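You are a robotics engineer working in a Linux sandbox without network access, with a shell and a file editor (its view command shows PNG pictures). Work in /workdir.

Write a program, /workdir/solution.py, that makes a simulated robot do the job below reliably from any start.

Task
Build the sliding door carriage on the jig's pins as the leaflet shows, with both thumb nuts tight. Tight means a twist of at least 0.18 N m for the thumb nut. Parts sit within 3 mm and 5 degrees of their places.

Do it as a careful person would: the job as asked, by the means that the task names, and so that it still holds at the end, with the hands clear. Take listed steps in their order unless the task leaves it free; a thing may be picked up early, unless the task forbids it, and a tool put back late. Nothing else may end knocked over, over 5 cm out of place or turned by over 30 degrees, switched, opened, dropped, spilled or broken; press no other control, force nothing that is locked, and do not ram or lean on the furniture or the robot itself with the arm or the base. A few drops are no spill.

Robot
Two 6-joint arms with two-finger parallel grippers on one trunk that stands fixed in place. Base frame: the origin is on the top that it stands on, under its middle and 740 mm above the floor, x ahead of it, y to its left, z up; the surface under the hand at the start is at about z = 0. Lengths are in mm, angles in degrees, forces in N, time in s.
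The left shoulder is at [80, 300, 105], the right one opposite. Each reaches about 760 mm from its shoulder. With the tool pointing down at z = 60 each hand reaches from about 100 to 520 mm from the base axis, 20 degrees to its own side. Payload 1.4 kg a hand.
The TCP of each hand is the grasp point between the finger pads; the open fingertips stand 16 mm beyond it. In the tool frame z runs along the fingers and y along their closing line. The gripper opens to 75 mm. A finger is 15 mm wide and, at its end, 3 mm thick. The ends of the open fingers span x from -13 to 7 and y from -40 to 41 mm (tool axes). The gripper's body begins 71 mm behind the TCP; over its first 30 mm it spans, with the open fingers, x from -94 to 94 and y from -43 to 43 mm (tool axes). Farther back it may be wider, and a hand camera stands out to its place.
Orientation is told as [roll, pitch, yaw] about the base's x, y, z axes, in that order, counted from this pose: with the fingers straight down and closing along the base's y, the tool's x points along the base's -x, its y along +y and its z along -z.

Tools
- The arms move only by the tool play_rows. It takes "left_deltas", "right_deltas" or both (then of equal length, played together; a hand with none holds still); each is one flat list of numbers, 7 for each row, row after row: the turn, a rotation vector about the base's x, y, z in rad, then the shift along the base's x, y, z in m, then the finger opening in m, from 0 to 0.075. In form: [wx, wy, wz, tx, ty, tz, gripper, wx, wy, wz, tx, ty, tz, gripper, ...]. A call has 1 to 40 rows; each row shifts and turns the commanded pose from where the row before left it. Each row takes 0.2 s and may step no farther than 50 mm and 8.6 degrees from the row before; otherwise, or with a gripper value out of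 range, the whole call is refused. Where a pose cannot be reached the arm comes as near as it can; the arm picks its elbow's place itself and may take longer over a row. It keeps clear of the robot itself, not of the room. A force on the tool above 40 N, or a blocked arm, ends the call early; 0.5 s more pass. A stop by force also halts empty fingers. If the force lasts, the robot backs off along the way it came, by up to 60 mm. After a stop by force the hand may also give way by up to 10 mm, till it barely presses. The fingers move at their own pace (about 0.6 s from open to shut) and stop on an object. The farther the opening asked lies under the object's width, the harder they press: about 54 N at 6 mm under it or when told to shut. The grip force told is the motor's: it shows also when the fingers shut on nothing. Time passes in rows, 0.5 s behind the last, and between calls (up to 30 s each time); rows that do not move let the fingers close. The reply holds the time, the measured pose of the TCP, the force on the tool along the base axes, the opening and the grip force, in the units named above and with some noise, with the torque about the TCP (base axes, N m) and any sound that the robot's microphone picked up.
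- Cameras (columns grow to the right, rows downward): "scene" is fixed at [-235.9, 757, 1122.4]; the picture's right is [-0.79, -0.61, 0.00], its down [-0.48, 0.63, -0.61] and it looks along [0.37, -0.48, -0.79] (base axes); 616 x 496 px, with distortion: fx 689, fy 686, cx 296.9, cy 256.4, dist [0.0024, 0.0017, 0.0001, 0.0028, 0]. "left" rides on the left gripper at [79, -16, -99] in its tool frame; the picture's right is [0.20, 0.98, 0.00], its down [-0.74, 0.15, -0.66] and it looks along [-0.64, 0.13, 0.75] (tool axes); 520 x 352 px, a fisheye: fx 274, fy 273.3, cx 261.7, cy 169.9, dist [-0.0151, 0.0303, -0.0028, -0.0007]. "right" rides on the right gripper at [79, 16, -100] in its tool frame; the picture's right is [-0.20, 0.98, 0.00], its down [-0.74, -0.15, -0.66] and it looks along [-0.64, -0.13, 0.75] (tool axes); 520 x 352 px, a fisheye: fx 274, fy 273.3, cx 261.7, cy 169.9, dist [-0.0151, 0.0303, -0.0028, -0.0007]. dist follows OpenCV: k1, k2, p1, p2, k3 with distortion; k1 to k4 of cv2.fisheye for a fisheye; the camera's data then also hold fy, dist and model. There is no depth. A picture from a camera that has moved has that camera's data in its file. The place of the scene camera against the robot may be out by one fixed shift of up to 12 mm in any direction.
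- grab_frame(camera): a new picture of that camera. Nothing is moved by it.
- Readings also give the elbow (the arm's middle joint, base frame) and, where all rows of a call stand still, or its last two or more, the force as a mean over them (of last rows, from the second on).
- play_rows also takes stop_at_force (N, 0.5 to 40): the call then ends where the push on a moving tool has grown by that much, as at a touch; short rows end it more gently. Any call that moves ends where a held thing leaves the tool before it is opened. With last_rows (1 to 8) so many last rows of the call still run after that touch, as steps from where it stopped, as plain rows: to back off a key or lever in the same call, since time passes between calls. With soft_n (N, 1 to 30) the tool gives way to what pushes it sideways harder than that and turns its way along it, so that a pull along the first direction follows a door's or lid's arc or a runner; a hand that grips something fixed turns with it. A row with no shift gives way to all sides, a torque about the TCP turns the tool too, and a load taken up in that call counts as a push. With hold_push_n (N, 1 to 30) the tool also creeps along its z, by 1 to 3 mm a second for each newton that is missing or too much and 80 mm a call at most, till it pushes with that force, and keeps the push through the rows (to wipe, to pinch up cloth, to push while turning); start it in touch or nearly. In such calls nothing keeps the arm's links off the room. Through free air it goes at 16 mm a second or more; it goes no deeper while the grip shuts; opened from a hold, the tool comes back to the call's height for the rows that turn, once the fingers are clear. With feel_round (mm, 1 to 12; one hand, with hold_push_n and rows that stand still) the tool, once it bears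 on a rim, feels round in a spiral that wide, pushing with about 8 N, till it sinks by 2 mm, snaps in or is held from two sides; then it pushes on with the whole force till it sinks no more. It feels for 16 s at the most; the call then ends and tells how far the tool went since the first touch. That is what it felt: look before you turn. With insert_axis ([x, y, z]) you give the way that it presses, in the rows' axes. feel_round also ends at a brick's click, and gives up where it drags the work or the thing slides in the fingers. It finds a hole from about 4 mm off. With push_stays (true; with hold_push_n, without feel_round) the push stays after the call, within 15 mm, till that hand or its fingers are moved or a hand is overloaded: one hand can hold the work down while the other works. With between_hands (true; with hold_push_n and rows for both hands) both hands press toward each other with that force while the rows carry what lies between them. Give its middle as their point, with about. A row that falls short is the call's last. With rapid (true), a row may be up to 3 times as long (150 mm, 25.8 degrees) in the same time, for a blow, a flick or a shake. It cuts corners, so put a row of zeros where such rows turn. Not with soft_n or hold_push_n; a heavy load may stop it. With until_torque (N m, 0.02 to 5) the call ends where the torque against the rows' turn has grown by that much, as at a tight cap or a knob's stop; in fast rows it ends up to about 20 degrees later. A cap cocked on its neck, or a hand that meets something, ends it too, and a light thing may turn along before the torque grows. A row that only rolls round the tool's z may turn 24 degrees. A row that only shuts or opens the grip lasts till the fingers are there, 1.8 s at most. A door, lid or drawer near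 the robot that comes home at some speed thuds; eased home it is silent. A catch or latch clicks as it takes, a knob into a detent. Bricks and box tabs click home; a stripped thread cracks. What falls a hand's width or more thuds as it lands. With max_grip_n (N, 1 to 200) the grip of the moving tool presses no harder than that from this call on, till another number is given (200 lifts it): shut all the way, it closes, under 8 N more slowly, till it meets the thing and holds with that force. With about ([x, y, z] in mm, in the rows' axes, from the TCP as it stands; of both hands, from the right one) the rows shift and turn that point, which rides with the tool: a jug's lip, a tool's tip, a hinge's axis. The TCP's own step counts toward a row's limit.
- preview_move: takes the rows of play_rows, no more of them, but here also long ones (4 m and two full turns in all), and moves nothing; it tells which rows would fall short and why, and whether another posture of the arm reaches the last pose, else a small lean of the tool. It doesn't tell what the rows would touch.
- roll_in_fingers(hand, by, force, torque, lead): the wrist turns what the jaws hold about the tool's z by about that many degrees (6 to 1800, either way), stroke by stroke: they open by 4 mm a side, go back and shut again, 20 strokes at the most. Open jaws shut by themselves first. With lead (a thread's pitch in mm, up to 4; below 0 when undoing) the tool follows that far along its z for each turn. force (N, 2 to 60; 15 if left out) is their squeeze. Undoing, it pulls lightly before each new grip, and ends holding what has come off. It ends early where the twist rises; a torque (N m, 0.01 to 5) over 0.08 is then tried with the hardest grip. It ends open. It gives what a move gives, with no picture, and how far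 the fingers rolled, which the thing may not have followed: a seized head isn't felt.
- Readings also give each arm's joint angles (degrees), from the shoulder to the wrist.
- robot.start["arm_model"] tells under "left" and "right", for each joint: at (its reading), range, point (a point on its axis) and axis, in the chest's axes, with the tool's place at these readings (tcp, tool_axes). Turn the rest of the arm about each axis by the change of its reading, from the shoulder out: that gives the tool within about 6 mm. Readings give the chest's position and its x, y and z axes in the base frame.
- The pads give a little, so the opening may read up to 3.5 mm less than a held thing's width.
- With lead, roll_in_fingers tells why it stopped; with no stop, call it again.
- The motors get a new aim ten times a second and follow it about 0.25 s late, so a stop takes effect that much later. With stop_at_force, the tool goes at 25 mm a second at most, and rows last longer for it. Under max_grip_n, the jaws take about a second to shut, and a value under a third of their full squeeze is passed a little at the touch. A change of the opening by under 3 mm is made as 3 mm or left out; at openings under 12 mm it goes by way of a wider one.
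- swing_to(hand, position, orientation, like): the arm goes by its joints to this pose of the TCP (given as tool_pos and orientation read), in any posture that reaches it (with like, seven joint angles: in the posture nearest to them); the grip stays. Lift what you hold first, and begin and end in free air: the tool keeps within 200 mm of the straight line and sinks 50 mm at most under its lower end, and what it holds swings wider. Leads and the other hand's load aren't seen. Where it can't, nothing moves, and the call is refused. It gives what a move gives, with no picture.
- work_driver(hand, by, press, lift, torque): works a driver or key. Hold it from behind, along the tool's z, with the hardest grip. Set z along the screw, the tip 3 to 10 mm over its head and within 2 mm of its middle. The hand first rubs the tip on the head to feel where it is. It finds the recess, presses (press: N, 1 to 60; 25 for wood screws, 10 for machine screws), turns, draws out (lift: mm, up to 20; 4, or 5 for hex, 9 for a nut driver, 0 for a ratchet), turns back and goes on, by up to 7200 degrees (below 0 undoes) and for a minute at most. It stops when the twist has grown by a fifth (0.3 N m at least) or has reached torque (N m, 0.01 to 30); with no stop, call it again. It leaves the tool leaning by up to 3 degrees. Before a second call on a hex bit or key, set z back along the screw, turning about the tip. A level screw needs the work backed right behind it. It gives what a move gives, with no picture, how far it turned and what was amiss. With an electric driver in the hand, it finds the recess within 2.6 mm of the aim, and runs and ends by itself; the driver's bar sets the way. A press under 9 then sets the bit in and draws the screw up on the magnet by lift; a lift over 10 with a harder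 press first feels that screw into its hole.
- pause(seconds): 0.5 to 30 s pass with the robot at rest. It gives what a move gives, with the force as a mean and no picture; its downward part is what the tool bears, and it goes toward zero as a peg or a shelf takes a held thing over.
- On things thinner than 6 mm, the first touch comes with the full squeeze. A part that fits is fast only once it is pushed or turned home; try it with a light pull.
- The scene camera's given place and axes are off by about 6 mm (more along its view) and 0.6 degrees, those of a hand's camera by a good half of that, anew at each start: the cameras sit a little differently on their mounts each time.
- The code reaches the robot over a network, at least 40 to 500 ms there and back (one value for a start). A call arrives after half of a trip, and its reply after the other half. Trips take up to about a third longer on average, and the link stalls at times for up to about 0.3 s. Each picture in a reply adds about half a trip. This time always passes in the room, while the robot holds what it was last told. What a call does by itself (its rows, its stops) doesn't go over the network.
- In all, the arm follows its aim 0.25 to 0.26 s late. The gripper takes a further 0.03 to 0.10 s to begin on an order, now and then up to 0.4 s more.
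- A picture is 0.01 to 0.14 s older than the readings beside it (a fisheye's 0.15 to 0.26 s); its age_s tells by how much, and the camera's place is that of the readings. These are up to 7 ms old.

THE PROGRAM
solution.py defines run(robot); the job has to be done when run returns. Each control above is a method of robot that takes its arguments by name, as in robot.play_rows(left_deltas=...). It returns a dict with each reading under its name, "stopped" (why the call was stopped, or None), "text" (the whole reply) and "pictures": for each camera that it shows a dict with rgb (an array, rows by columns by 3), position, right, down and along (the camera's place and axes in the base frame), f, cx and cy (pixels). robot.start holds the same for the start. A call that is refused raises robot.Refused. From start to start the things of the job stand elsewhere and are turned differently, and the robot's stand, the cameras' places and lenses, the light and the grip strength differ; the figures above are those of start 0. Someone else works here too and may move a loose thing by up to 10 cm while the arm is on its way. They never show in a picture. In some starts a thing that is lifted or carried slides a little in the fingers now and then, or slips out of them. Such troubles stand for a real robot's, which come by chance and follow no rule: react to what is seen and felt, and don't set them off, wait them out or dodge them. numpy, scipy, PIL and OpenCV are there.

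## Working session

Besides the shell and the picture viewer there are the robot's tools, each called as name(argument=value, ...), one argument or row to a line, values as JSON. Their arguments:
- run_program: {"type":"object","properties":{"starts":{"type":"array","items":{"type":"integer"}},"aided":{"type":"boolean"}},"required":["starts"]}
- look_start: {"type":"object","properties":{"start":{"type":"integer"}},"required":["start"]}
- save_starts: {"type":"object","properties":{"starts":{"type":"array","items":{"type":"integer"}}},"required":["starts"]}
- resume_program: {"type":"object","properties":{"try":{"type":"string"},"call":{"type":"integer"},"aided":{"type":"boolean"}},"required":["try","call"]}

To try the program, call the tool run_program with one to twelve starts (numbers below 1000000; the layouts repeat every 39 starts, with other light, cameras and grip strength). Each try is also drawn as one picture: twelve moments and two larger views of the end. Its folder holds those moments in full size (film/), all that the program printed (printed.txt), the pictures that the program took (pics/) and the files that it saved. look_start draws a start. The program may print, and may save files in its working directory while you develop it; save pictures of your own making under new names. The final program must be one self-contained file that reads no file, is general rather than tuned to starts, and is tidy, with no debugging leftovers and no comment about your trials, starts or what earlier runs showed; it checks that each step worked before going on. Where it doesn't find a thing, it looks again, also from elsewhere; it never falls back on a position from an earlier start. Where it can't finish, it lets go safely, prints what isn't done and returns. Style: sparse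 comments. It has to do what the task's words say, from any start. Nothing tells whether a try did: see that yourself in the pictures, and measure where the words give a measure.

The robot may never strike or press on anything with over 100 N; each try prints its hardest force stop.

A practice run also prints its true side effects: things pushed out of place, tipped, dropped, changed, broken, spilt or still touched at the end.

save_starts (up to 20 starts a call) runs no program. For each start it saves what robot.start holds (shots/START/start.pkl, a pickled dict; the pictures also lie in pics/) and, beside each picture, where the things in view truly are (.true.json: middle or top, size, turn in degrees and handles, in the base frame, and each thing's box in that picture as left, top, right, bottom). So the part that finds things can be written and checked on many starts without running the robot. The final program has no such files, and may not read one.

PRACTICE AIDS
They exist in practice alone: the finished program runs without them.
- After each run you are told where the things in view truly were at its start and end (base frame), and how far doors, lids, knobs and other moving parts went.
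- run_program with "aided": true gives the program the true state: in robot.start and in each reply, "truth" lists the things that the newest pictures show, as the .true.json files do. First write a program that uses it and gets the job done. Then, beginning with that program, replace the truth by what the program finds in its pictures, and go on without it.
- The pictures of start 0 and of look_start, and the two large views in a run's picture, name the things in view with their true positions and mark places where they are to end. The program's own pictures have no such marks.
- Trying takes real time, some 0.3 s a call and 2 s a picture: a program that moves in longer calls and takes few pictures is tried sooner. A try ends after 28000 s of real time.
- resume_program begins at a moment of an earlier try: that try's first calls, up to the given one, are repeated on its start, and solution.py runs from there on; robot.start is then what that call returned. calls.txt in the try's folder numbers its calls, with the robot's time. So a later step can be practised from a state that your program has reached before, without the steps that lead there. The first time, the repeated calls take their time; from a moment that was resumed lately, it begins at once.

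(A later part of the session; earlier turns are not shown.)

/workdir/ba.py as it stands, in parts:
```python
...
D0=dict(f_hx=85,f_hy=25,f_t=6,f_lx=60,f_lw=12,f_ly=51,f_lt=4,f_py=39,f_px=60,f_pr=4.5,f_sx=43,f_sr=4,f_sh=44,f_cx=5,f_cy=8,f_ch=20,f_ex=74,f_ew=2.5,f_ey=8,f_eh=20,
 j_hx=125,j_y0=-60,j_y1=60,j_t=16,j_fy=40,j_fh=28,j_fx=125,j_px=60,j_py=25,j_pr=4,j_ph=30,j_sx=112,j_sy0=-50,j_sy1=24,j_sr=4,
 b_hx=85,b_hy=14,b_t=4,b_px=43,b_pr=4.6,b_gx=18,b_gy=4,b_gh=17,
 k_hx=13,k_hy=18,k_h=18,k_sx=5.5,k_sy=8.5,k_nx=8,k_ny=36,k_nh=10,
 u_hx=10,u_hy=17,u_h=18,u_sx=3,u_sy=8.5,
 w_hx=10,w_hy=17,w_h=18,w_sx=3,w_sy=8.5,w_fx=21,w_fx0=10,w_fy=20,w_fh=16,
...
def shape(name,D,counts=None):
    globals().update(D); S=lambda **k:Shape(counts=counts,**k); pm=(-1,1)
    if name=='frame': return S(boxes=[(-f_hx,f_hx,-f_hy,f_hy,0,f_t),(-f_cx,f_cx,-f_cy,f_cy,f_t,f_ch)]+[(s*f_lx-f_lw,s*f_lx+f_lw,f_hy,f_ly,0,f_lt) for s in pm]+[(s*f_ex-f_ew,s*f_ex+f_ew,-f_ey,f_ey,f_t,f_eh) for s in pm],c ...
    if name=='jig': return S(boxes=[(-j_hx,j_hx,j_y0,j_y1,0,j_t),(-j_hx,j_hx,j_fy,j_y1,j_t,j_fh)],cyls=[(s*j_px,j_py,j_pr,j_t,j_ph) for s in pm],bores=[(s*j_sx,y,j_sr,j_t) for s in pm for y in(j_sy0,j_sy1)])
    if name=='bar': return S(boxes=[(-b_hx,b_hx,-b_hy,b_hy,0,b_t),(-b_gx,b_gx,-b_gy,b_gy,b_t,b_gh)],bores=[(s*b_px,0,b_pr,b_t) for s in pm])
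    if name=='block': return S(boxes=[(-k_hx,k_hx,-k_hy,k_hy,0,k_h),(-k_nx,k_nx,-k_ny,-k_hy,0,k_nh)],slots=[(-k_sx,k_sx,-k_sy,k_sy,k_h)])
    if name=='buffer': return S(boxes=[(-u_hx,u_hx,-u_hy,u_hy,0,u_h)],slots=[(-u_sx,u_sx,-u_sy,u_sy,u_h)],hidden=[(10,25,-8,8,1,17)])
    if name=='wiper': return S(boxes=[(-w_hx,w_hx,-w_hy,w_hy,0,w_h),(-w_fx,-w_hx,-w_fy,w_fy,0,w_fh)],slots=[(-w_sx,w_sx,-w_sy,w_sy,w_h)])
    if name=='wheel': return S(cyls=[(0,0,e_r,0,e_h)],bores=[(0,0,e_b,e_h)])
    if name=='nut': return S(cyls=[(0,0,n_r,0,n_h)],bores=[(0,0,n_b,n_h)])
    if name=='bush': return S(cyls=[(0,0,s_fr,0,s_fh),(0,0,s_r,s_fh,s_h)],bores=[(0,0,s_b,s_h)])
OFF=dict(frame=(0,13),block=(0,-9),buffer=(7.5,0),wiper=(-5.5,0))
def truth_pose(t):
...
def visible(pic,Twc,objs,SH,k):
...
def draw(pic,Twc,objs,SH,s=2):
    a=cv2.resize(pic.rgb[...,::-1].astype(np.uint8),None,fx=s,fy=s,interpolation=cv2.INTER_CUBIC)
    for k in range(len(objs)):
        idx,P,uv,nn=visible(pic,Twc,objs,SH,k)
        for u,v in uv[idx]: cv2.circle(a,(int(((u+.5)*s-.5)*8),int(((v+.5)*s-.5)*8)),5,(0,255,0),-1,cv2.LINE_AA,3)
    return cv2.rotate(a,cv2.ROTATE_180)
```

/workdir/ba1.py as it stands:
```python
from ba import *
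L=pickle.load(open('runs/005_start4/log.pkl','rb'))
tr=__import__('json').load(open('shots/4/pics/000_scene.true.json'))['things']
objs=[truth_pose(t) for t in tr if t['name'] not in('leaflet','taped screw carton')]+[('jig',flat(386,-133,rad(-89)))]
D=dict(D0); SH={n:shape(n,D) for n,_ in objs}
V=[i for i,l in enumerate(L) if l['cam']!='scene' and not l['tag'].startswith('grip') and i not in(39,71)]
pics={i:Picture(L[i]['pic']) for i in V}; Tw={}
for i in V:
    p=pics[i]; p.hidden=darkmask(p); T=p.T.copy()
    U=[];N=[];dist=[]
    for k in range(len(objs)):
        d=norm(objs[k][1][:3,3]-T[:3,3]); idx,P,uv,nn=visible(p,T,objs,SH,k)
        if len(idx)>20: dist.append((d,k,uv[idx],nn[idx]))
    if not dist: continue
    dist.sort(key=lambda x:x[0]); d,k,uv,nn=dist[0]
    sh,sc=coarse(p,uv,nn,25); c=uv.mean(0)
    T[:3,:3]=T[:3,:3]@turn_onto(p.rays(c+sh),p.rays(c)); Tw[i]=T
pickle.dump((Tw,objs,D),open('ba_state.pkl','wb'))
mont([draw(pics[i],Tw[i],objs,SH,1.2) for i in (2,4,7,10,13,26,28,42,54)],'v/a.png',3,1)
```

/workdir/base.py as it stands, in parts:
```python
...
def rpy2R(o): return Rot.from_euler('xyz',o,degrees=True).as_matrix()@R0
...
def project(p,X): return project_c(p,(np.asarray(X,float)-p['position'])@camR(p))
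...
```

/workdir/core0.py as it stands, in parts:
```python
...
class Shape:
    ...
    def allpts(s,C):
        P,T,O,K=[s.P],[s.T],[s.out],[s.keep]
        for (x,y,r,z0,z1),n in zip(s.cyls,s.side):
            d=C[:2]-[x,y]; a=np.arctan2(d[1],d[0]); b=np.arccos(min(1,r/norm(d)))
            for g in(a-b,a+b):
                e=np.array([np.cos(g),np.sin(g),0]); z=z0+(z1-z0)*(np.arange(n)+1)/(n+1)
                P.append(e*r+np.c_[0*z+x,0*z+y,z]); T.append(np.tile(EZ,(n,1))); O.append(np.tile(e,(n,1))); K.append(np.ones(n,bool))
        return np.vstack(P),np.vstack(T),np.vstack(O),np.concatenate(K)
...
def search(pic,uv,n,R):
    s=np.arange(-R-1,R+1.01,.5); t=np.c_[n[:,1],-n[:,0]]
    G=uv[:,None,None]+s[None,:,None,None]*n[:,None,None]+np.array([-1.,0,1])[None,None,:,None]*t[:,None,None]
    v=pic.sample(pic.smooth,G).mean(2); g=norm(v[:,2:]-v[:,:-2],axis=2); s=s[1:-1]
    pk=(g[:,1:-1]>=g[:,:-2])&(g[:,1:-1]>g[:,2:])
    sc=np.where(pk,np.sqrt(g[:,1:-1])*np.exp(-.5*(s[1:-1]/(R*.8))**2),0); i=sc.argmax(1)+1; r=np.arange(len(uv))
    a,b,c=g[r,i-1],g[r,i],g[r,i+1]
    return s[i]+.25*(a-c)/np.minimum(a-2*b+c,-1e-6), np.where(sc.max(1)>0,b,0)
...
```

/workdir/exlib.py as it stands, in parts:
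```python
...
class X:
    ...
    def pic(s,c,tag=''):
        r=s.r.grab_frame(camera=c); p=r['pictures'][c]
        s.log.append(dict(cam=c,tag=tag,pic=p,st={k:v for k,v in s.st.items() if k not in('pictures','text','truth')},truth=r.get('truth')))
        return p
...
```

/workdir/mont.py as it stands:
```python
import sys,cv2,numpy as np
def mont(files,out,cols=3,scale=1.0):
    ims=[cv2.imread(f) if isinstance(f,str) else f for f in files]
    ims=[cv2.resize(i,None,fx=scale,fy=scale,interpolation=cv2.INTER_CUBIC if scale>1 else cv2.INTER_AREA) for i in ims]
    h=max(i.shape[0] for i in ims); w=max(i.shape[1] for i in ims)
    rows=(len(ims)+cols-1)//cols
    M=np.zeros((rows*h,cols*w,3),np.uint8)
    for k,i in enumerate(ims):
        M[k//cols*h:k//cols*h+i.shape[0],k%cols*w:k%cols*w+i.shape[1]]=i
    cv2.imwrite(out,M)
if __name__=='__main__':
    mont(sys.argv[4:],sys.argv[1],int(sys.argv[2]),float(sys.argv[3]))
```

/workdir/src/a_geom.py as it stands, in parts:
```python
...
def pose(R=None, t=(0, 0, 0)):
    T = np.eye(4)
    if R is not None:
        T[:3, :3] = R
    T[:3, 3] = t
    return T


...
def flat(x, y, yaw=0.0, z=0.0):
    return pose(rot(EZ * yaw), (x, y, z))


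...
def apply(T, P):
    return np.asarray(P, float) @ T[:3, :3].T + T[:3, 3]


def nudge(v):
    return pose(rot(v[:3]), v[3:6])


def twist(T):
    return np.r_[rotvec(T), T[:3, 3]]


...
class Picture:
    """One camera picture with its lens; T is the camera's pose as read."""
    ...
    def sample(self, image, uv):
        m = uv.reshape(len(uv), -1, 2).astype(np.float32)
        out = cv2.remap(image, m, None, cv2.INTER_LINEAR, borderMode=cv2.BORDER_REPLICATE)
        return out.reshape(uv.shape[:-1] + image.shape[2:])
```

View /workdir/v/a.png

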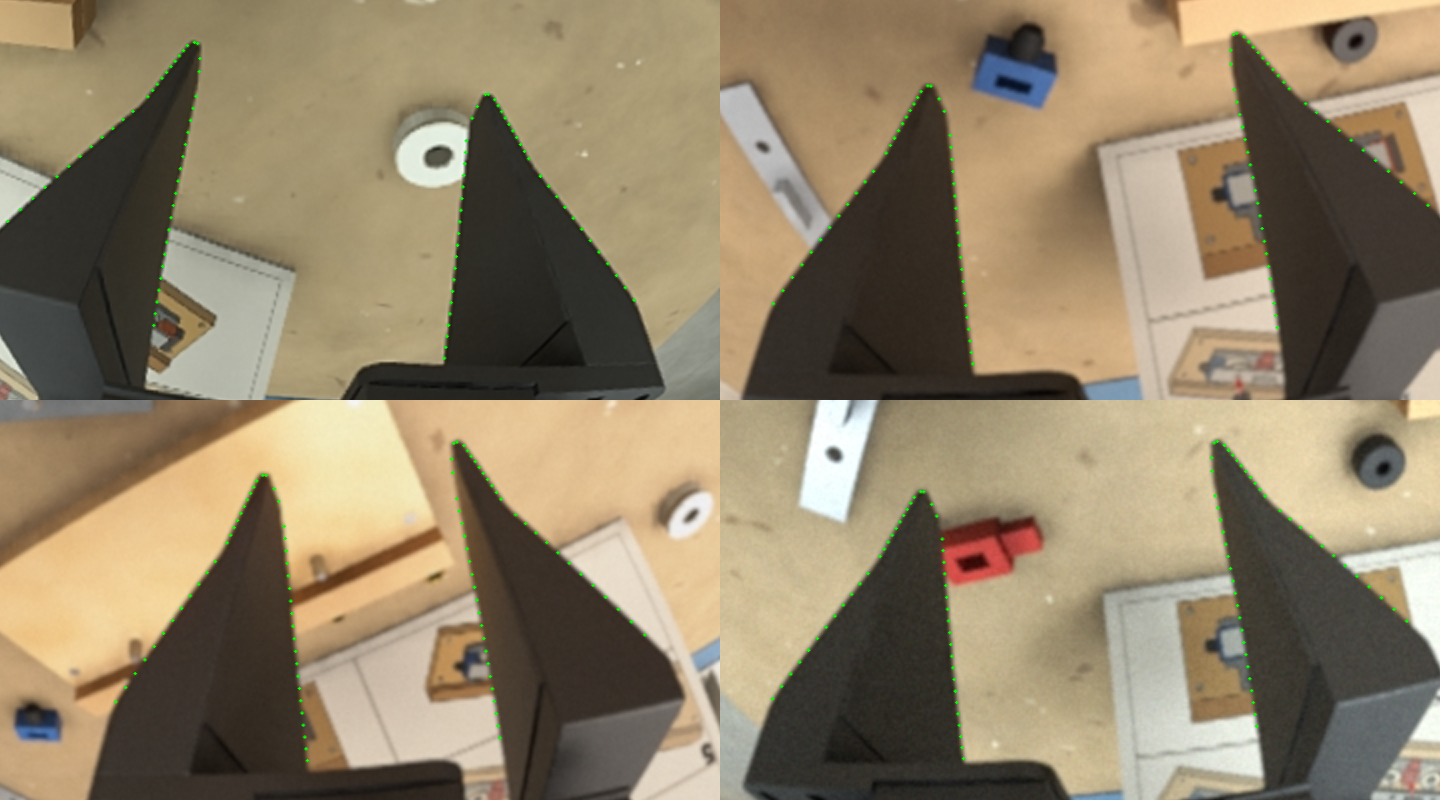

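```bash
cd /workdir; cat >> ba.py <<'E'
from base import rpy2R
FH=[np.array([(5,0,16),(5.4,2.8,16.6),(-7,0,15),(-7,2.8,15),(5.6,7.5,-11),(5.6,0,-11),(-30,1,-11),(-30,5,-11)]),
    np.array([(5.6,7.5,-11),(5.6,0,-11),(-30,1,-11),(-30,5,-11),(5.5,24.4,-51),(5.5,25,-68),(5.5,0,-68),(-75,3,-62),(-65,20,-68)])]
def gripmask(pic,M,w):
    m=np.zeros((pic.h,pic.w),np.uint8)
    for sg in(-1,1):
        for H in FH:
            V=(H+[0,w/2,0])*[1,sg,1]; V=np.vstack([V,((V[:,None]+V[None])/2).reshape(-1,3)])
            cv2.fillConvexPoly(m,cv2.convexHull(np.round(pic.project(apply(inv(M),V))).astype(np.int32)),1)
    m[272:,80:480]=1
    return cv2.dilate(m,np.ones((7,7),np.uint8))>0
def jac6(pic,X,n):
    # d(residual)/d(small motion of the points in the camera frame)
    g=np.stack([((pic.project(X+e*.01)-pic.project(X-e*.01))*n).sum(1)/.02 for e in np.eye(3)],1)
    return g
E
cat > ba2.py <<'E'
from ba import *
L=pickle.load(open('runs/005_start4/log.pkl','rb')); MT=pickle.load(open('mount4.pkl','rb'))
Tw,objs,D=pickle.load(open('ba_state.pkl','rb')); objs=[list(o) for o in objs]; O0=[o[1].copy() for o in objs]
pics={i:Picture(L[i]['pic']) for i in Tw}; T0={}
for i,p in pics.items():
    h=L[i]['cam']; p.hidden=gripmask(p,MT[h],75); st=L[i]['st']; Tt=pose(rpy2R(st[h+'_orientation']),st[h+'_tool_pos']); T0[i]=Tt@MT[h]
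    if i%12==0: print(i,(inv(Tt)@p.T)[:3,3].round(2))
FIX={'f_hx','b_hx','e_r','n_r','s_fr','k_ny','w_fy','u_hy','j_fx','w_fx0','e_g','j_y0'}
keys=[k for k in D if k not in FIX]; PRE=dict(frame='f',jig='j',bar='b',block='k',buffer='u',wiper='w',wheel='e',nut='n',bush='s')
V=list(Tw); N=6*len(V)+3*len(objs)+len(keys); o0=6*len(V); d0=o0+3*len(objs)
for it,R in enumerate([10,8,6,5,4,3,3,2,2,1.5,1.5,1.5]):
    SH={n:shape(n,D) for n,_ in objs}; dS={}
    for n in SH:
        dS[n]=[(d0+j,shape(n,{**D,k:D[k]+.01},SH[n].counts)) for j,k in enumerate(keys) if k[0]==PRE[n]] if it>=2 else []
    H=np.zeros((N,N)); b=np.zeros(N); rs={}
    for a,i in enumerate(V):
        p=pics[i]; T=Tw[i]
        for k,(n,To) in enumerate(objs):
            dist=norm(To[:3,3]-T[:3,3])
            if dist>480: continue
            idx,P,uv,nn=visible(p,T,objs,SH,k)
            if len(idx)<12: continue
            s,g=search(p,uv[idx],nn[idx],R); Tco=inv(T)@To; X=apply(Tco,P[idx]); G=jac6(p,X,nn[idx])
            w=np.minimum(g/12,1)**2/(1+(s/(R/4))**2)/.5**2*min(1,200/dist)**3
            Go=G@Tco[:3,:3]; J=[*(-np.cross(X,G)).T,*(-G).T,np.cross(P[idx],Go)[:,2],Go[:,0],Go[:,1]]; I=[*range(6*a,6*a+6),*range(o0+3*k,o0+3*k+3)]
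            C=inv(Tco)[:3,3]
            for j,sh in dS[n]: J.append(((sh.allpts(C)[0][idx]-P[idx])*Go).sum(1)/.01); I.append(j)
            J=np.array(J).T; H[np.ix_(I,I)]+=J.T@(J*w[:,None]); b[I]+=J.T@(w*s); rs.setdefault(n,[]).append(np.median(np.abs(s)))
        I=slice(6*a,6*a+6); W=np.array([rad(2)]*3+[6]*3)**-2.; H[I,I]+=np.diag(W); b[I]-=W*twist(inv(T0[i])@T)
    for k,(n,To) in enumerate(objs):
        I=slice(o0+3*k,o0+3*k+3); W=np.array([rad(.2),.15,.15])**-2.*(1e-3 if n=='jig' else 1); H[I,I]+=np.diag(W); b[I]-=W*twist(inv(O0[k])@To)[2:5]
    for j,k in enumerate(keys): H[d0+j,d0+j]+=1; b[d0+j]-=(D[k]-D0[k])*.3
    d=np.linalg.solve(H,b)
    for a,i in enumerate(V): Tw[i]=Tw[i]@nudge(d[6*a:6*a+6])
    for k in range(len(objs)): x=d[o0+3*k:o0+3*k+3]; objs[k][1]=objs[k][1]@flat(x[1],x[2],x[0])
    for j,k in enumerate(keys): D[k]+=d[d0+j]
    print(R,{n:np.mean(v).round(2).item() for n,v in rs.items()})
print({k:round(float(v),2) for k,v in D.items()})
print([(n,twist(inv(a)@T)[2:5].round(2).tolist()) for (n,T),a in zip(objs,O0)])
Cov=np.linalg.inv(H); pickle.dump((Tw,objs,D,T0,{i:Cov[6*a:6*a+6,6*a:6*a+6] for a,i in enumerate(V)}),open('ba_out.pkl','wb'))
SH={n:shape(n,D) for n,_ in objs}
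mont([draw(pics[i],Tw[i],objs,SH,1.8)[230:] for i in (5,10,26,28,31,54)],'v/a.png',2,1)
E
time python3 ba2.py
```

```text
0 [ 78.87  17.16 -98.77]
12 [ 78.63  17.01 -98.64]
24 [ 77.9   16.92 -98.87]
36 [ 79.88  17.47 -98.79]
48 [ 79.72  17.33 -98.93]
60 [ 78.93  17.44 -98.64]
72 [ 79.21 -16.02 -99.51]
10 {'bush': 2.94, 'block': 2.27, 'buffer': 2.77, 'bar': 3.68, 'nut': 2.64, 'jig': 2.84, 'frame': 2.66, 'wheel': 2.91, 'wiper': 1.36}
8 {'bush': 2.25, 'block': 1.97, 'buffer': 2.03, 'bar': 2.25, 'nut': 2.0, 'jig': 2.11, 'frame': 1.78, 'wheel': 2.28, 'wiper': 0.96}
6 {'bush': 1.84, 'block': 1.51, 'buffer': 1.49, 'bar': 1.57, 'nut': 1.53, 'jig': 1.54, 'frame': 1.3, 'wheel': 1.61, 'wiper': 0.8}
5 {'bush': 1.57, 'block': 1.14, 'buffer': 1.17, 'bar': 1.2, 'nut': 1.27, 'jig': 1.14, 'frame': 0.96, 'wheel': 1.28, 'wiper': 0.62}
4 {'bush': 1.26, 'block': 0.93, 'buffer': 0.99, 'bar': 0.83, 'nut': 0.96, 'jig': 0.87, 'frame': 0.75, 'wheel': 1.09, 'wiper': 0.54}
3 {'bush': 1.11, 'block': 0.92, 'buffer': 0.87, 'bar': 0.62, 'nut': 0.74, 'jig': 0.66, 'frame': 0.67, 'wheel': 0.91, 'wiper': 0.45}
3 {'bush': 0.99, 'block': 0.83, 'buffer': 0.83, 'bar': 0.53, 'nut': 0.69, 'jig': 0.63, 'frame': 0.63, 'wheel': 0.89, 'wiper': 0.43}
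2 {'bush': 0.86, 'block': 0.63, 'buffer': 0.77, 'bar': 0.43, 'nut': 0.63, 'jig': 0.58, 'frame': 0.56, 'wheel': 0.81, 'wiper': 0.41}
2 {'bush': 0.8, 'block': 0.55, 'buffer': 0.74, 'bar': 0.38, 'nut': 0.62, 'jig': 0.57, 'frame': 0.54, 'wheel': 0.83, 'wiper': 0.37}
1.5 {'bush': 0.73, 'block': 0.49, 'buffer': 0.73, 'bar': 0.81, 'nut': 0.58, 'jig': 0.55, 'frame': 0.55, 'wheel': 0.81, 'wiper': 0.36}
1.5 {'bush': 0.7, 'block': 0.45, 'buffer': 0.68, 'bar': 0.59, 'nut': 0.57, 'jig': 0.51, 'frame': 0.5, 'wheel': 0.79, 'wiper': 0.32}
1.5 {'bush': 0.62, 'block': 0.46, 'buffer': 0.78, 'bar': 0.47, 'nut': 0.56, 'jig': 0.5, 'frame': 0.5, 'wheel': 0.78, 'wiper': 0.32}
{'f_hx': 85.0, 'f_hy': 25.78, 'f_t': 0.95, 'f_lx': 59.93, 'f_lw': 11.82, 'f_ly': 50.27, 'f_lt': -0.08, 'f_py': 39.17, 'f_px': 60.08, 'f_pr': 4.3, 'f_sx': 43.27, 'f_sr': 3.67, 'f_sh': 37.0, 'f_cx': 4.45, 'f_cy': 7.7, 'f_ch': 12.76, 'f_ex': 74.8, 'f_ew': 0.04, 'f_ey': 7.72, 'f_eh': 12.49, 'j_hx': 125.13, 'j_y0': -60.0, 'j_y1': 65.97, 'j_t': 11.45, 'j_fy': 43.68, 'j_fh': 22.55, 'j_fx': 125.0, 'j_px': 60.13, 'j_py': 28.23, 'j_pr': 2.73, 'j_ph': 25.39, 'j_sx': 113.51, 'j_sy0': -47.83, 'j_sy1': 30.68, 'j_sr': 3.37, 'b_hx': 85.0, 'b_hy': 14.17, 'b_t': 0.1, 'b_px': 42.92, 'b_pr': 4.35, 'b_gx': 17.7, 'b_gy': 3.84, 'b_gh': 12.6, 'k_hx': 12.96, 'k_hy': 17.89, 'k_h': 15.95, 'k_sx': 5.13, 'k_sy': 8.19, 'k_nx': 8.0, 'k_ny': 36.0, 'k_nh': 8.42, 'u_hx': 10.39, 'u_hy': 17.0, 'u_h': 12.56, 'u_sx': 4.59, 'u_sy': 8.22, 'w_hx': 10.38, 'w_hy': 17.06, 'w_h': 16.4, 'w_sx': 1.82, 'w_sy': 8.31, 'w_fx': 20.48, 'w_fx0': 10.0, 'w_fy': 20.0, 'w_fh': 14.4, 'e_r': 22.0, 'e_h': 9.19, 'e_b': 7.09, 'e_g': 3.0, 'n_r': 14.0, 'n_h': 9.12, 'n_b': 4.01, 's_r': 3.86, 's_h': 12.97, 's_fr': 11.0, 's_fh': 0.63, 's_b': 3.75}
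[('frame', [0.0, -0.07, 0.3]), ('bush', [-0.0, 0.07, 0.23]), ('wheel', [-0.0, -0.03, -0.06]), ('bush', [0.0, 0.16, 0.03]), ('wheel', [-0.0, 0.31, 0.4]), ('block', [0.0, 0.17, 0.15]), ('buffer', [-0.0, -0.01, 0.2]), ('wiper', [-0.01, -0.0, -0.03]), ('bar', [-0.01, -0.14, 0.16]), ('nut', [0.0, 0.06, 0.25]), ('nut', [0.0, 0.08, -0.09]), ('jig', [-0.02, -2.96, -5.55])]
real	0m10.486s
user	0m10.466s
sys	0m0.304s
```

View /workdir/v/a.png

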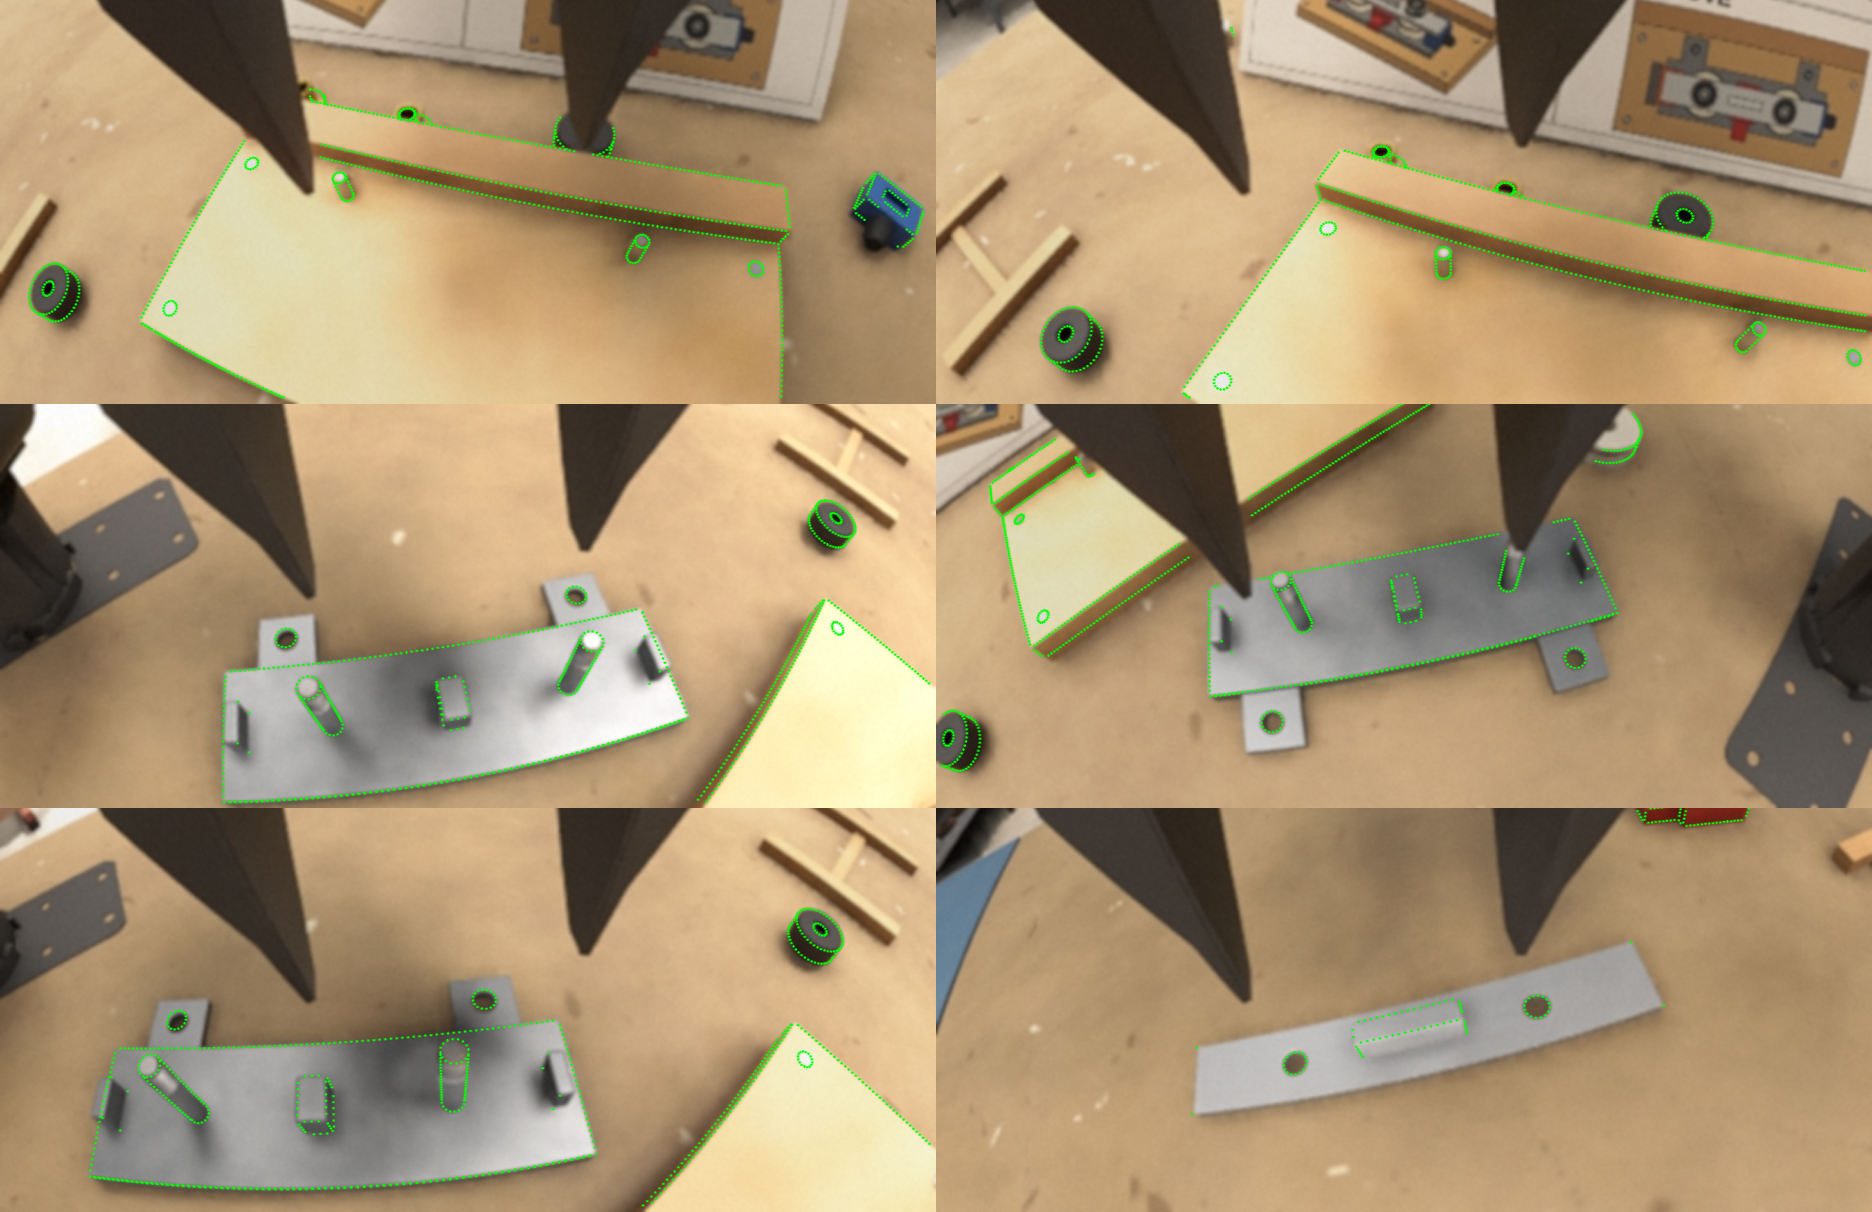

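```bash
cd /workdir; cat >> ba.py <<'E'
from scipy.spatial import cKDTree
def windows(uv,n,alluv,alln,R):
    k=min(40,len(alluv)); _,j=cKDTree(alluv).query(uv,k); d=alluv[j]-uv[:,None]
    s=(d*n[:,None]).sum(2); t=d[...,0]*n[:,None,1]-d[...,1]*n[:,None,0]
    riv=(np.abs(t)<2.5)&(np.abs((alln[j]*n[:,None]).sum(2))>.7)&(np.abs(s)>.35+.25*np.abs(t))
    return np.where(riv&(s<0),s,-99).max(1),np.where(riv&(s>0),s,99).min(1)
def search2(pic,uv,n,R,lo,hi):
    s=np.arange(-np.ceil(R)-1,np.ceil(R)+1.01,.5); t=np.c_[n[:,1],-n[:,0]]
    G=uv[:,None,None]+s[None,:,None,None]*n[:,None,None]+np.array([-1.,0,1])[None,None,:,None]*t[:,None,None]
    v=pic.sample(pic.smooth,G).mean(2); g=norm(v[:,2:]-v[:,:-2],axis=2); s=s[1:-1]
    pk=(g[:,1:-1]>=g[:,:-2])&(g[:,1:-1]>g[:,2:])&(s[1:-1]>lo[:,None]*.5)&(s[1:-1]<hi[:,None]*.5)
    sc=np.where(pk,np.sqrt(g[:,1:-1])*np.exp(-.5*(s[1:-1]/(R*.8))**2),0); i=sc.argmax(1)+1; r=np.arange(len(uv))
    a,b,c=g[r,i-1],g[r,i],g[r,i+1]
    return np.where(sc.max(1)>0,s[i]+.25*(a-c)/np.minimum(a-2*b+c,-1e-6),0), np.where(sc.max(1)>0,b,0)
D0.update(j_y1=66,j_fy=44,j_py=28,j_pr=3,j_sx=113,j_sy0=-48,j_sy1=31,j_sr=3.5,f_ex=75,f_pr=4.3,n_b=4,j_t=16,j_fh=27,j_ph=30,f_ch=19,f_eh=19)
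E
sed -i 's/flat(386,-133,rad(-89))/flat(381,-130,rad(-90))/' ba1.py
python3 - <<'E'
s=open('/workdir/ba2.py').read()
s=s.replace("'j_y0'}","'j_y0','k_h','u_h','w_h','e_h','n_h','s_h','b_gh','f_sh'}")
s=s.replace("s,g=search(p,uv[idx],nn[idx],R);","lo,hi=windows(uv[idx],nn[idx],uv[idx],nn[idx],R); s,g=search2(p,uv[idx],nn[idx],R,lo*(1 if R<5 else 99),hi*(1 if R<5 else 99)); g=g*np.clip(np.minimum(-lo,hi)/4,.2,1);")
s=s.replace("if it>=2 else","if it>=5 else").replace("[10,8,6,5,4,3,3,2,2,1.5,1.5,1.5]","[10,8,8,6,5,4,4,3,3,3,2,2,2,2,1.5,1.5,1.5]").replace("np.median(np.abs(s))","np.median(np.abs(s[g>3])) if (g>3).any() else 1")
s=s.replace("print(R,{","if it%4==0: print(R,{")
s=s.replace("(5,10,26,28,31,54)","(5,26,28,54)")
open('/workdir/ba2.py','w').write(s)
E
python3 ba1.py; time python3 ba2.py | tail -7
```

```text
10 {'bush': 3.04, 'block': 2.55, 'buffer': 2.51, 'bar': 3.87, 'nut': 2.61, 'jig': 2.75, 'frame': 2.73, 'wheel': 3.03, 'wiper': 1.33}
5 {'bush': 1.54, 'block': 0.95, 'buffer': 1.02, 'bar': 1.13, 'nut': 1.18, 'jig': 0.9, 'frame': 1.17, 'wheel': 1.24, 'wiper': 0.74}
3 {'bush': 0.67, 'block': 0.58, 'buffer': 0.61, 'bar': 0.35, 'nut': 0.8, 'jig': 0.41, 'frame': 0.43, 'wheel': 0.69, 'wiper': 0.51}
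2 {'bush': 0.51, 'block': 0.39, 'buffer': 0.48, 'bar': 0.29, 'nut': 0.63, 'jig': 0.3, 'frame': 0.37, 'wheel': 0.49, 'wiper': 0.45}
1.5 {'bush': 0.5, 'block': 0.46, 'buffer': 0.5, 'bar': 0.25, 'nut': 0.63, 'jig': 0.27, 'frame': 0.35, 'wheel': 0.49, 'wiper': 0.22}
{'f_hx': 85.0, 'f_hy': 25.83, 'f_t': 7.86, 'f_lx': 60.19, 'f_lw': 11.8, 'f_ly': 49.94, 'f_lt': 4.95, 'f_py': 39.08, 'f_px': 60.22, 'f_pr': 4.31, 'f_sx': 43.19, 'f_sr': 3.7, 'f_sh': 44.0, 'f_cx': 4.51, 'f_cy': 7.52, 'f_ch': 19.28, 'f_ex': 77.19, 'f_ew': 2.43, 'f_ey': 7.49, 'f_eh': 19.15, 'j_hx': 125.2, 'j_y0': -60.0, 'j_y1': 65.92, 'j_t': 17.64, 'j_fy': 43.65, 'j_fh': 28.76, 'j_fx': 125.0, 'j_px': 60.11, 'j_py': 28.15, 'j_pr': 2.73, 'j_ph': 31.55, 'j_sx': 113.48, 'j_sy0': -47.9, 'j_sy1': 30.7, 'j_sr': 3.41, 'b_hx': 85.0, 'b_hy': 14.12, 'b_t': 4.52, 'b_px': 43.05, 'b_pr': 4.27, 'b_gx': 17.83, 'b_gy': 3.82, 'b_gh': 17.0, 'k_hx': 12.88, 'k_hy': 17.94, 'k_h': 18.0, 'k_sx': 5.12, 'k_sy': 8.22, 'k_nx': 7.9, 'k_ny': 36.0, 'k_nh': 10.43, 'u_hx': 10.45, 'u_hy': 17.0, 'u_h': 18.0, 'u_sx': 4.67, 'u_sy': 8.04, 'w_hx': 10.46, 'w_hy': 16.98, 'w_h': 18.0, 'w_sx': 1.81, 'w_sy': 8.3, 'w_fx': 20.42, 'w_fx0': 10.0, 'w_fy': 20.0, 'w_fh': 15.77, 'e_r': 22.0, 'e_h': 15.0, 'e_b': 7.11, 'e_g': 3.0, 'n_r': 14.0, 'n_h': 16.0, 'n_b': 3.97, 's_r': 6.92, 's_h': 19.0, 's_fr': 11.0, 's_fh': 2.53, 's_b': 3.73}
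[('frame', [0.0, 0.17, 0.55]), ('bush', [0.0, 0.19, 0.42]), ('wheel', [0.0, -0.09, -0.03]), ('bush', [-0.0, 0.21, 0.13]), ('wheel', [-0.0, 0.46, 0.29]), ('block', [0.0, 0.01, 0.02]), ('buffer', [-0.01, -0.17, 0.11]), ('wiper', [-0.01, -0.02, -0.0]), ('bar', [-0.01, -0.14, 0.12]), ('nut', [-0.0, 0.12, 0.23]), ('nut', [-0.0, 0.29, 0.2]), ('jig', [-0.0, 0.04, -0.6])]
real	0m22.604s
user	0m22.778s
sys	0m0.116s
```

View /workdir/v/a.png

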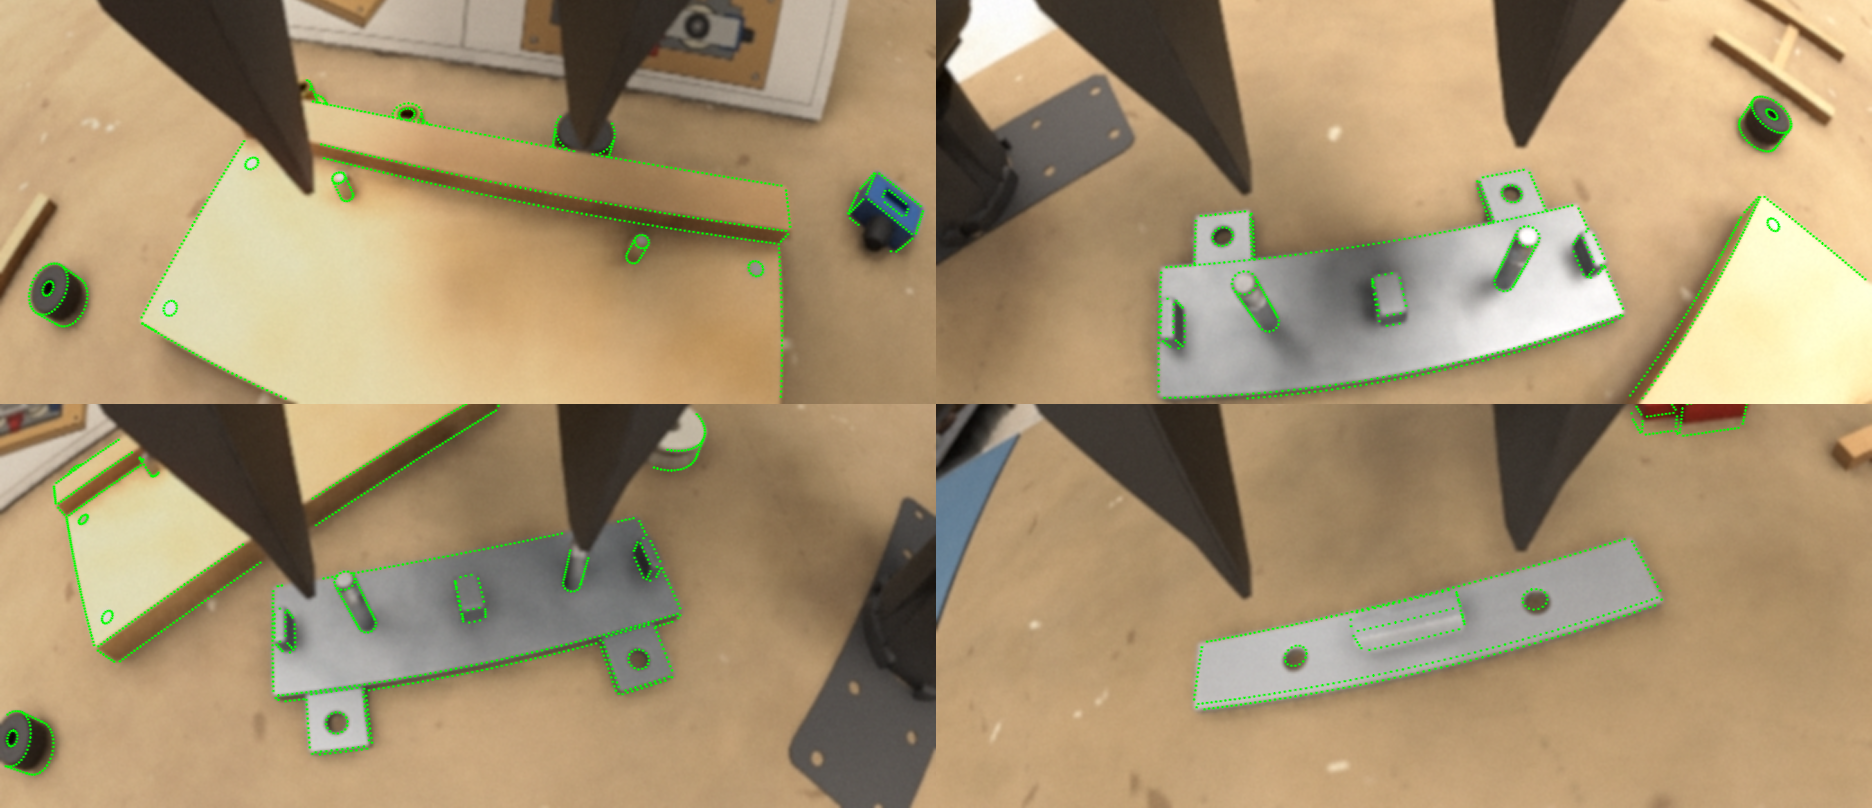

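```bash
cd /workdir; python3 - <<'E'
s=open('/workdir/ba.py').read()
s=s.replace("boxes=[(-u_hx,u_hx,-u_hy,u_hy,0,u_h)]","boxes=[(-u_hx,u_x1,-u_hy,u_hy,0,u_h)]").replace("hidden=[(10,25,-8,8,1,17)]","hidden=[(u_x1,26,-8,8,1,17)]")
s=s.replace("boxes=[(-w_hx,w_hx,-w_hy,w_hy,0,w_h),(-w_fx,-w_hx,-w_fy,w_fy,0,w_fh)]","boxes=[(-w_x0,w_hx,-w_hy,w_hy,0,w_h),(-w_fx,-w_x0,-w_fy,w_fy,0,w_fh)]")
s=s.replace("frame=(0,13),block=(0,-9),buffer=(7.5,0),wiper=(-5.5,0)","frame=(0,12),block=(0,-9),buffer=(8.5,0),wiper=(-6.5,0)")
s+='''
D0.update(u_hx=9,u_x1=12,w_hx=9,w_x0=12,w_fx=22,u_sx=3.2,w_sx=3.2,u_sy=8.2,w_sy=8.2,k_sx=5.2,k_sy=8.2,f_hy=26,f_t=8,f_ly=50,f_lt=5,f_cx=4.5,f_cy=7.5,f_ex=77,f_ey=7.5,j_t=18,j_fh=29,j_ph=32,b_t=5,s_fh=3)
import os
GAM=float(os.environ.get('GAM',1))
_init=Picture.__init__
def init(s,d):
    _init(s,d); s.smooth=cv2.GaussianBlur((150/GAM)*((s.rgb+1)/150)**GAM,(0,0),.6)
Picture.__init__=init
'''
open('/workdir/ba.py','w').write(s)
E
python3 ba1.py; (GAM=2.2 python3 ba2.py | tail -3 | head -2) ; GAM=1 python3 ba2.py | tail -3 | head -2
```

```text
1.5 {'bush': 0.54, 'block': 0.44, 'buffer': 0.22, 'bar': 0.3, 'nut': 0.46, 'jig': 0.3, 'frame': 0.32, 'wheel': 0.53, 'wiper': 0.2}
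{'f_hx': 85.0, 'f_hy': 25.63, 'f_t': 8.33, 'f_lx': 60.18, 'f_lw': 11.57, 'f_ly': 49.81, 'f_lt': 5.61, 'f_py': 39.12, 'f_px': 60.19, 'f_pr': 4.71, 'f_sx': 43.16, 'f_sr': 4.01, 'f_sh': 44.0, 'f_cx': 4.21, 'f_cy': 7.98, 'f_ch': 19.68, 'f_ex': 77.06, 'f_ew': 2.23, 'f_ey': 8.05, 'f_eh': 20.46, 'j_hx': 124.99, 'j_y0': -60.0, 'j_y1': 64.85, 'j_t': 18.24, 'j_fy': 43.14, 'j_fh': 30.25, 'j_fx': 125.0, 'j_px': 60.08, 'j_py': 27.6, 'j_pr': 2.69, 'j_ph': 32.16, 'j_sx': 113.52, 'j_sy0': -48.07, 'j_sy1': 30.27, 'j_sr': 3.42, 'b_hx': 85.0, 'b_hy': 13.93, 'b_t': 4.89, 'b_px': 43.13, 'b_pr': 4.69, 'b_gx': 17.97, 'b_gy': 3.75, 'b_gh': 17.0, 'k_hx': 12.91, 'k_hy': 17.92, 'k_h': 18.0, 'k_sx': 5.54, 'k_sy': 8.59, 'k_nx': 7.89, 'k_ny': 36.0, 'k_nh': 11.06, 'u_hx': 9.12, 'u_hy': 17.0, 'u_h': 18.0, 'u_sx': 3.5, 'u_sy': 8.52, 'w_hx': 8.87, 'w_hy': 16.86, 'w_h': 18.0, 'w_sx': 3.53, 'w_sy': 8.53, 'w_fx': 21.77, 'w_fx0': 10.0, 'w_fy': 20.0, 'w_fh': 15.73, 'e_r': 22.0, 'e_h': 15.0, 'e_b': 7.63, 'e_g': 3.0, 'n_r': 14.0, 'n_h': 16.0, 'n_b': 4.59, 's_r': 6.89, 's_h': 19.0, 's_fr': 11.0, 's_fh': 3.02, 's_b': 4.46, 'u_x1': 11.77, 'w_x0': 11.78}
1.5 {'bush': 0.5, 'block': 0.45, 'buffer': 0.4, 'bar': 0.29, 'nut': 0.59, 'jig': 0.31, 'frame': 0.35, 'wheel': 0.51, 'wiper': 0.18}
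{'f_hx': 85.0, 'f_hy': 25.78, 'f_t': 8.17, 'f_lx': 60.2, 'f_lw': 11.73, 'f_ly': 49.99, 'f_lt': 5.24, 'f_py': 39.14, 'f_px': 60.2, 'f_pr': 4.44, 'f_sx': 43.19, 'f_sr': 3.84, 'f_sh': 44.0, 'f_cx': 4.37, 'f_cy': 7.72, 'f_ch': 19.31, 'f_ex': 77.16, 'f_ew': 2.4, 'f_ey': 7.69, 'f_eh': 19.76, 'j_hx': 125.18, 'j_y0': -60.0, 'j_y1': 65.67, 'j_t': 17.89, 'j_fy': 43.55, 'j_fh': 29.3, 'j_fx': 125.0, 'j_px': 60.06, 'j_py': 28.0, 'j_pr': 2.69, 'j_ph': 31.9, 'j_sx': 113.57, 'j_sy0': -47.92, 'j_sy1': 30.62, 'j_sr': 3.42, 'b_hx': 85.0, 'b_hy': 14.11, 'b_t': 4.8, 'b_px': 43.07, 'b_pr': 4.42, 'b_gx': 17.81, 'b_gy': 3.77, 'b_gh': 17.0, 'k_hx': 12.92, 'k_hy': 17.98, 'k_h': 18.0, 'k_sx': 5.24, 'k_sy': 8.32, 'k_nx': 7.91, 'k_ny': 36.0, 'k_nh': 10.64, 'u_hx': 8.96, 'u_hy': 17.0, 'u_h': 18.0, 'u_sx': 3.2, 'u_sy': 8.2, 'w_hx': 8.97, 'w_hy': 16.96, 'w_h': 18.0, 'w_sx': 3.4, 'w_sy': 8.39, 'w_fx': 21.91, 'w_fx0': 10.0, 'w_fy': 20.0, 'w_fh': 15.54, 'e_r': 22.0, 'e_h': 15.0, 'e_b': 7.26, 'e_g': 3.0, 'n_r': 14.0, 'n_h': 16.0, 'n_b': 4.19, 's_r': 6.92, 's_h': 19.0, 's_fr': 11.0, 's_fh': 2.59, 's_b': 4.0, 'u_x1': 11.95, 'w_x0': 12.0}
```

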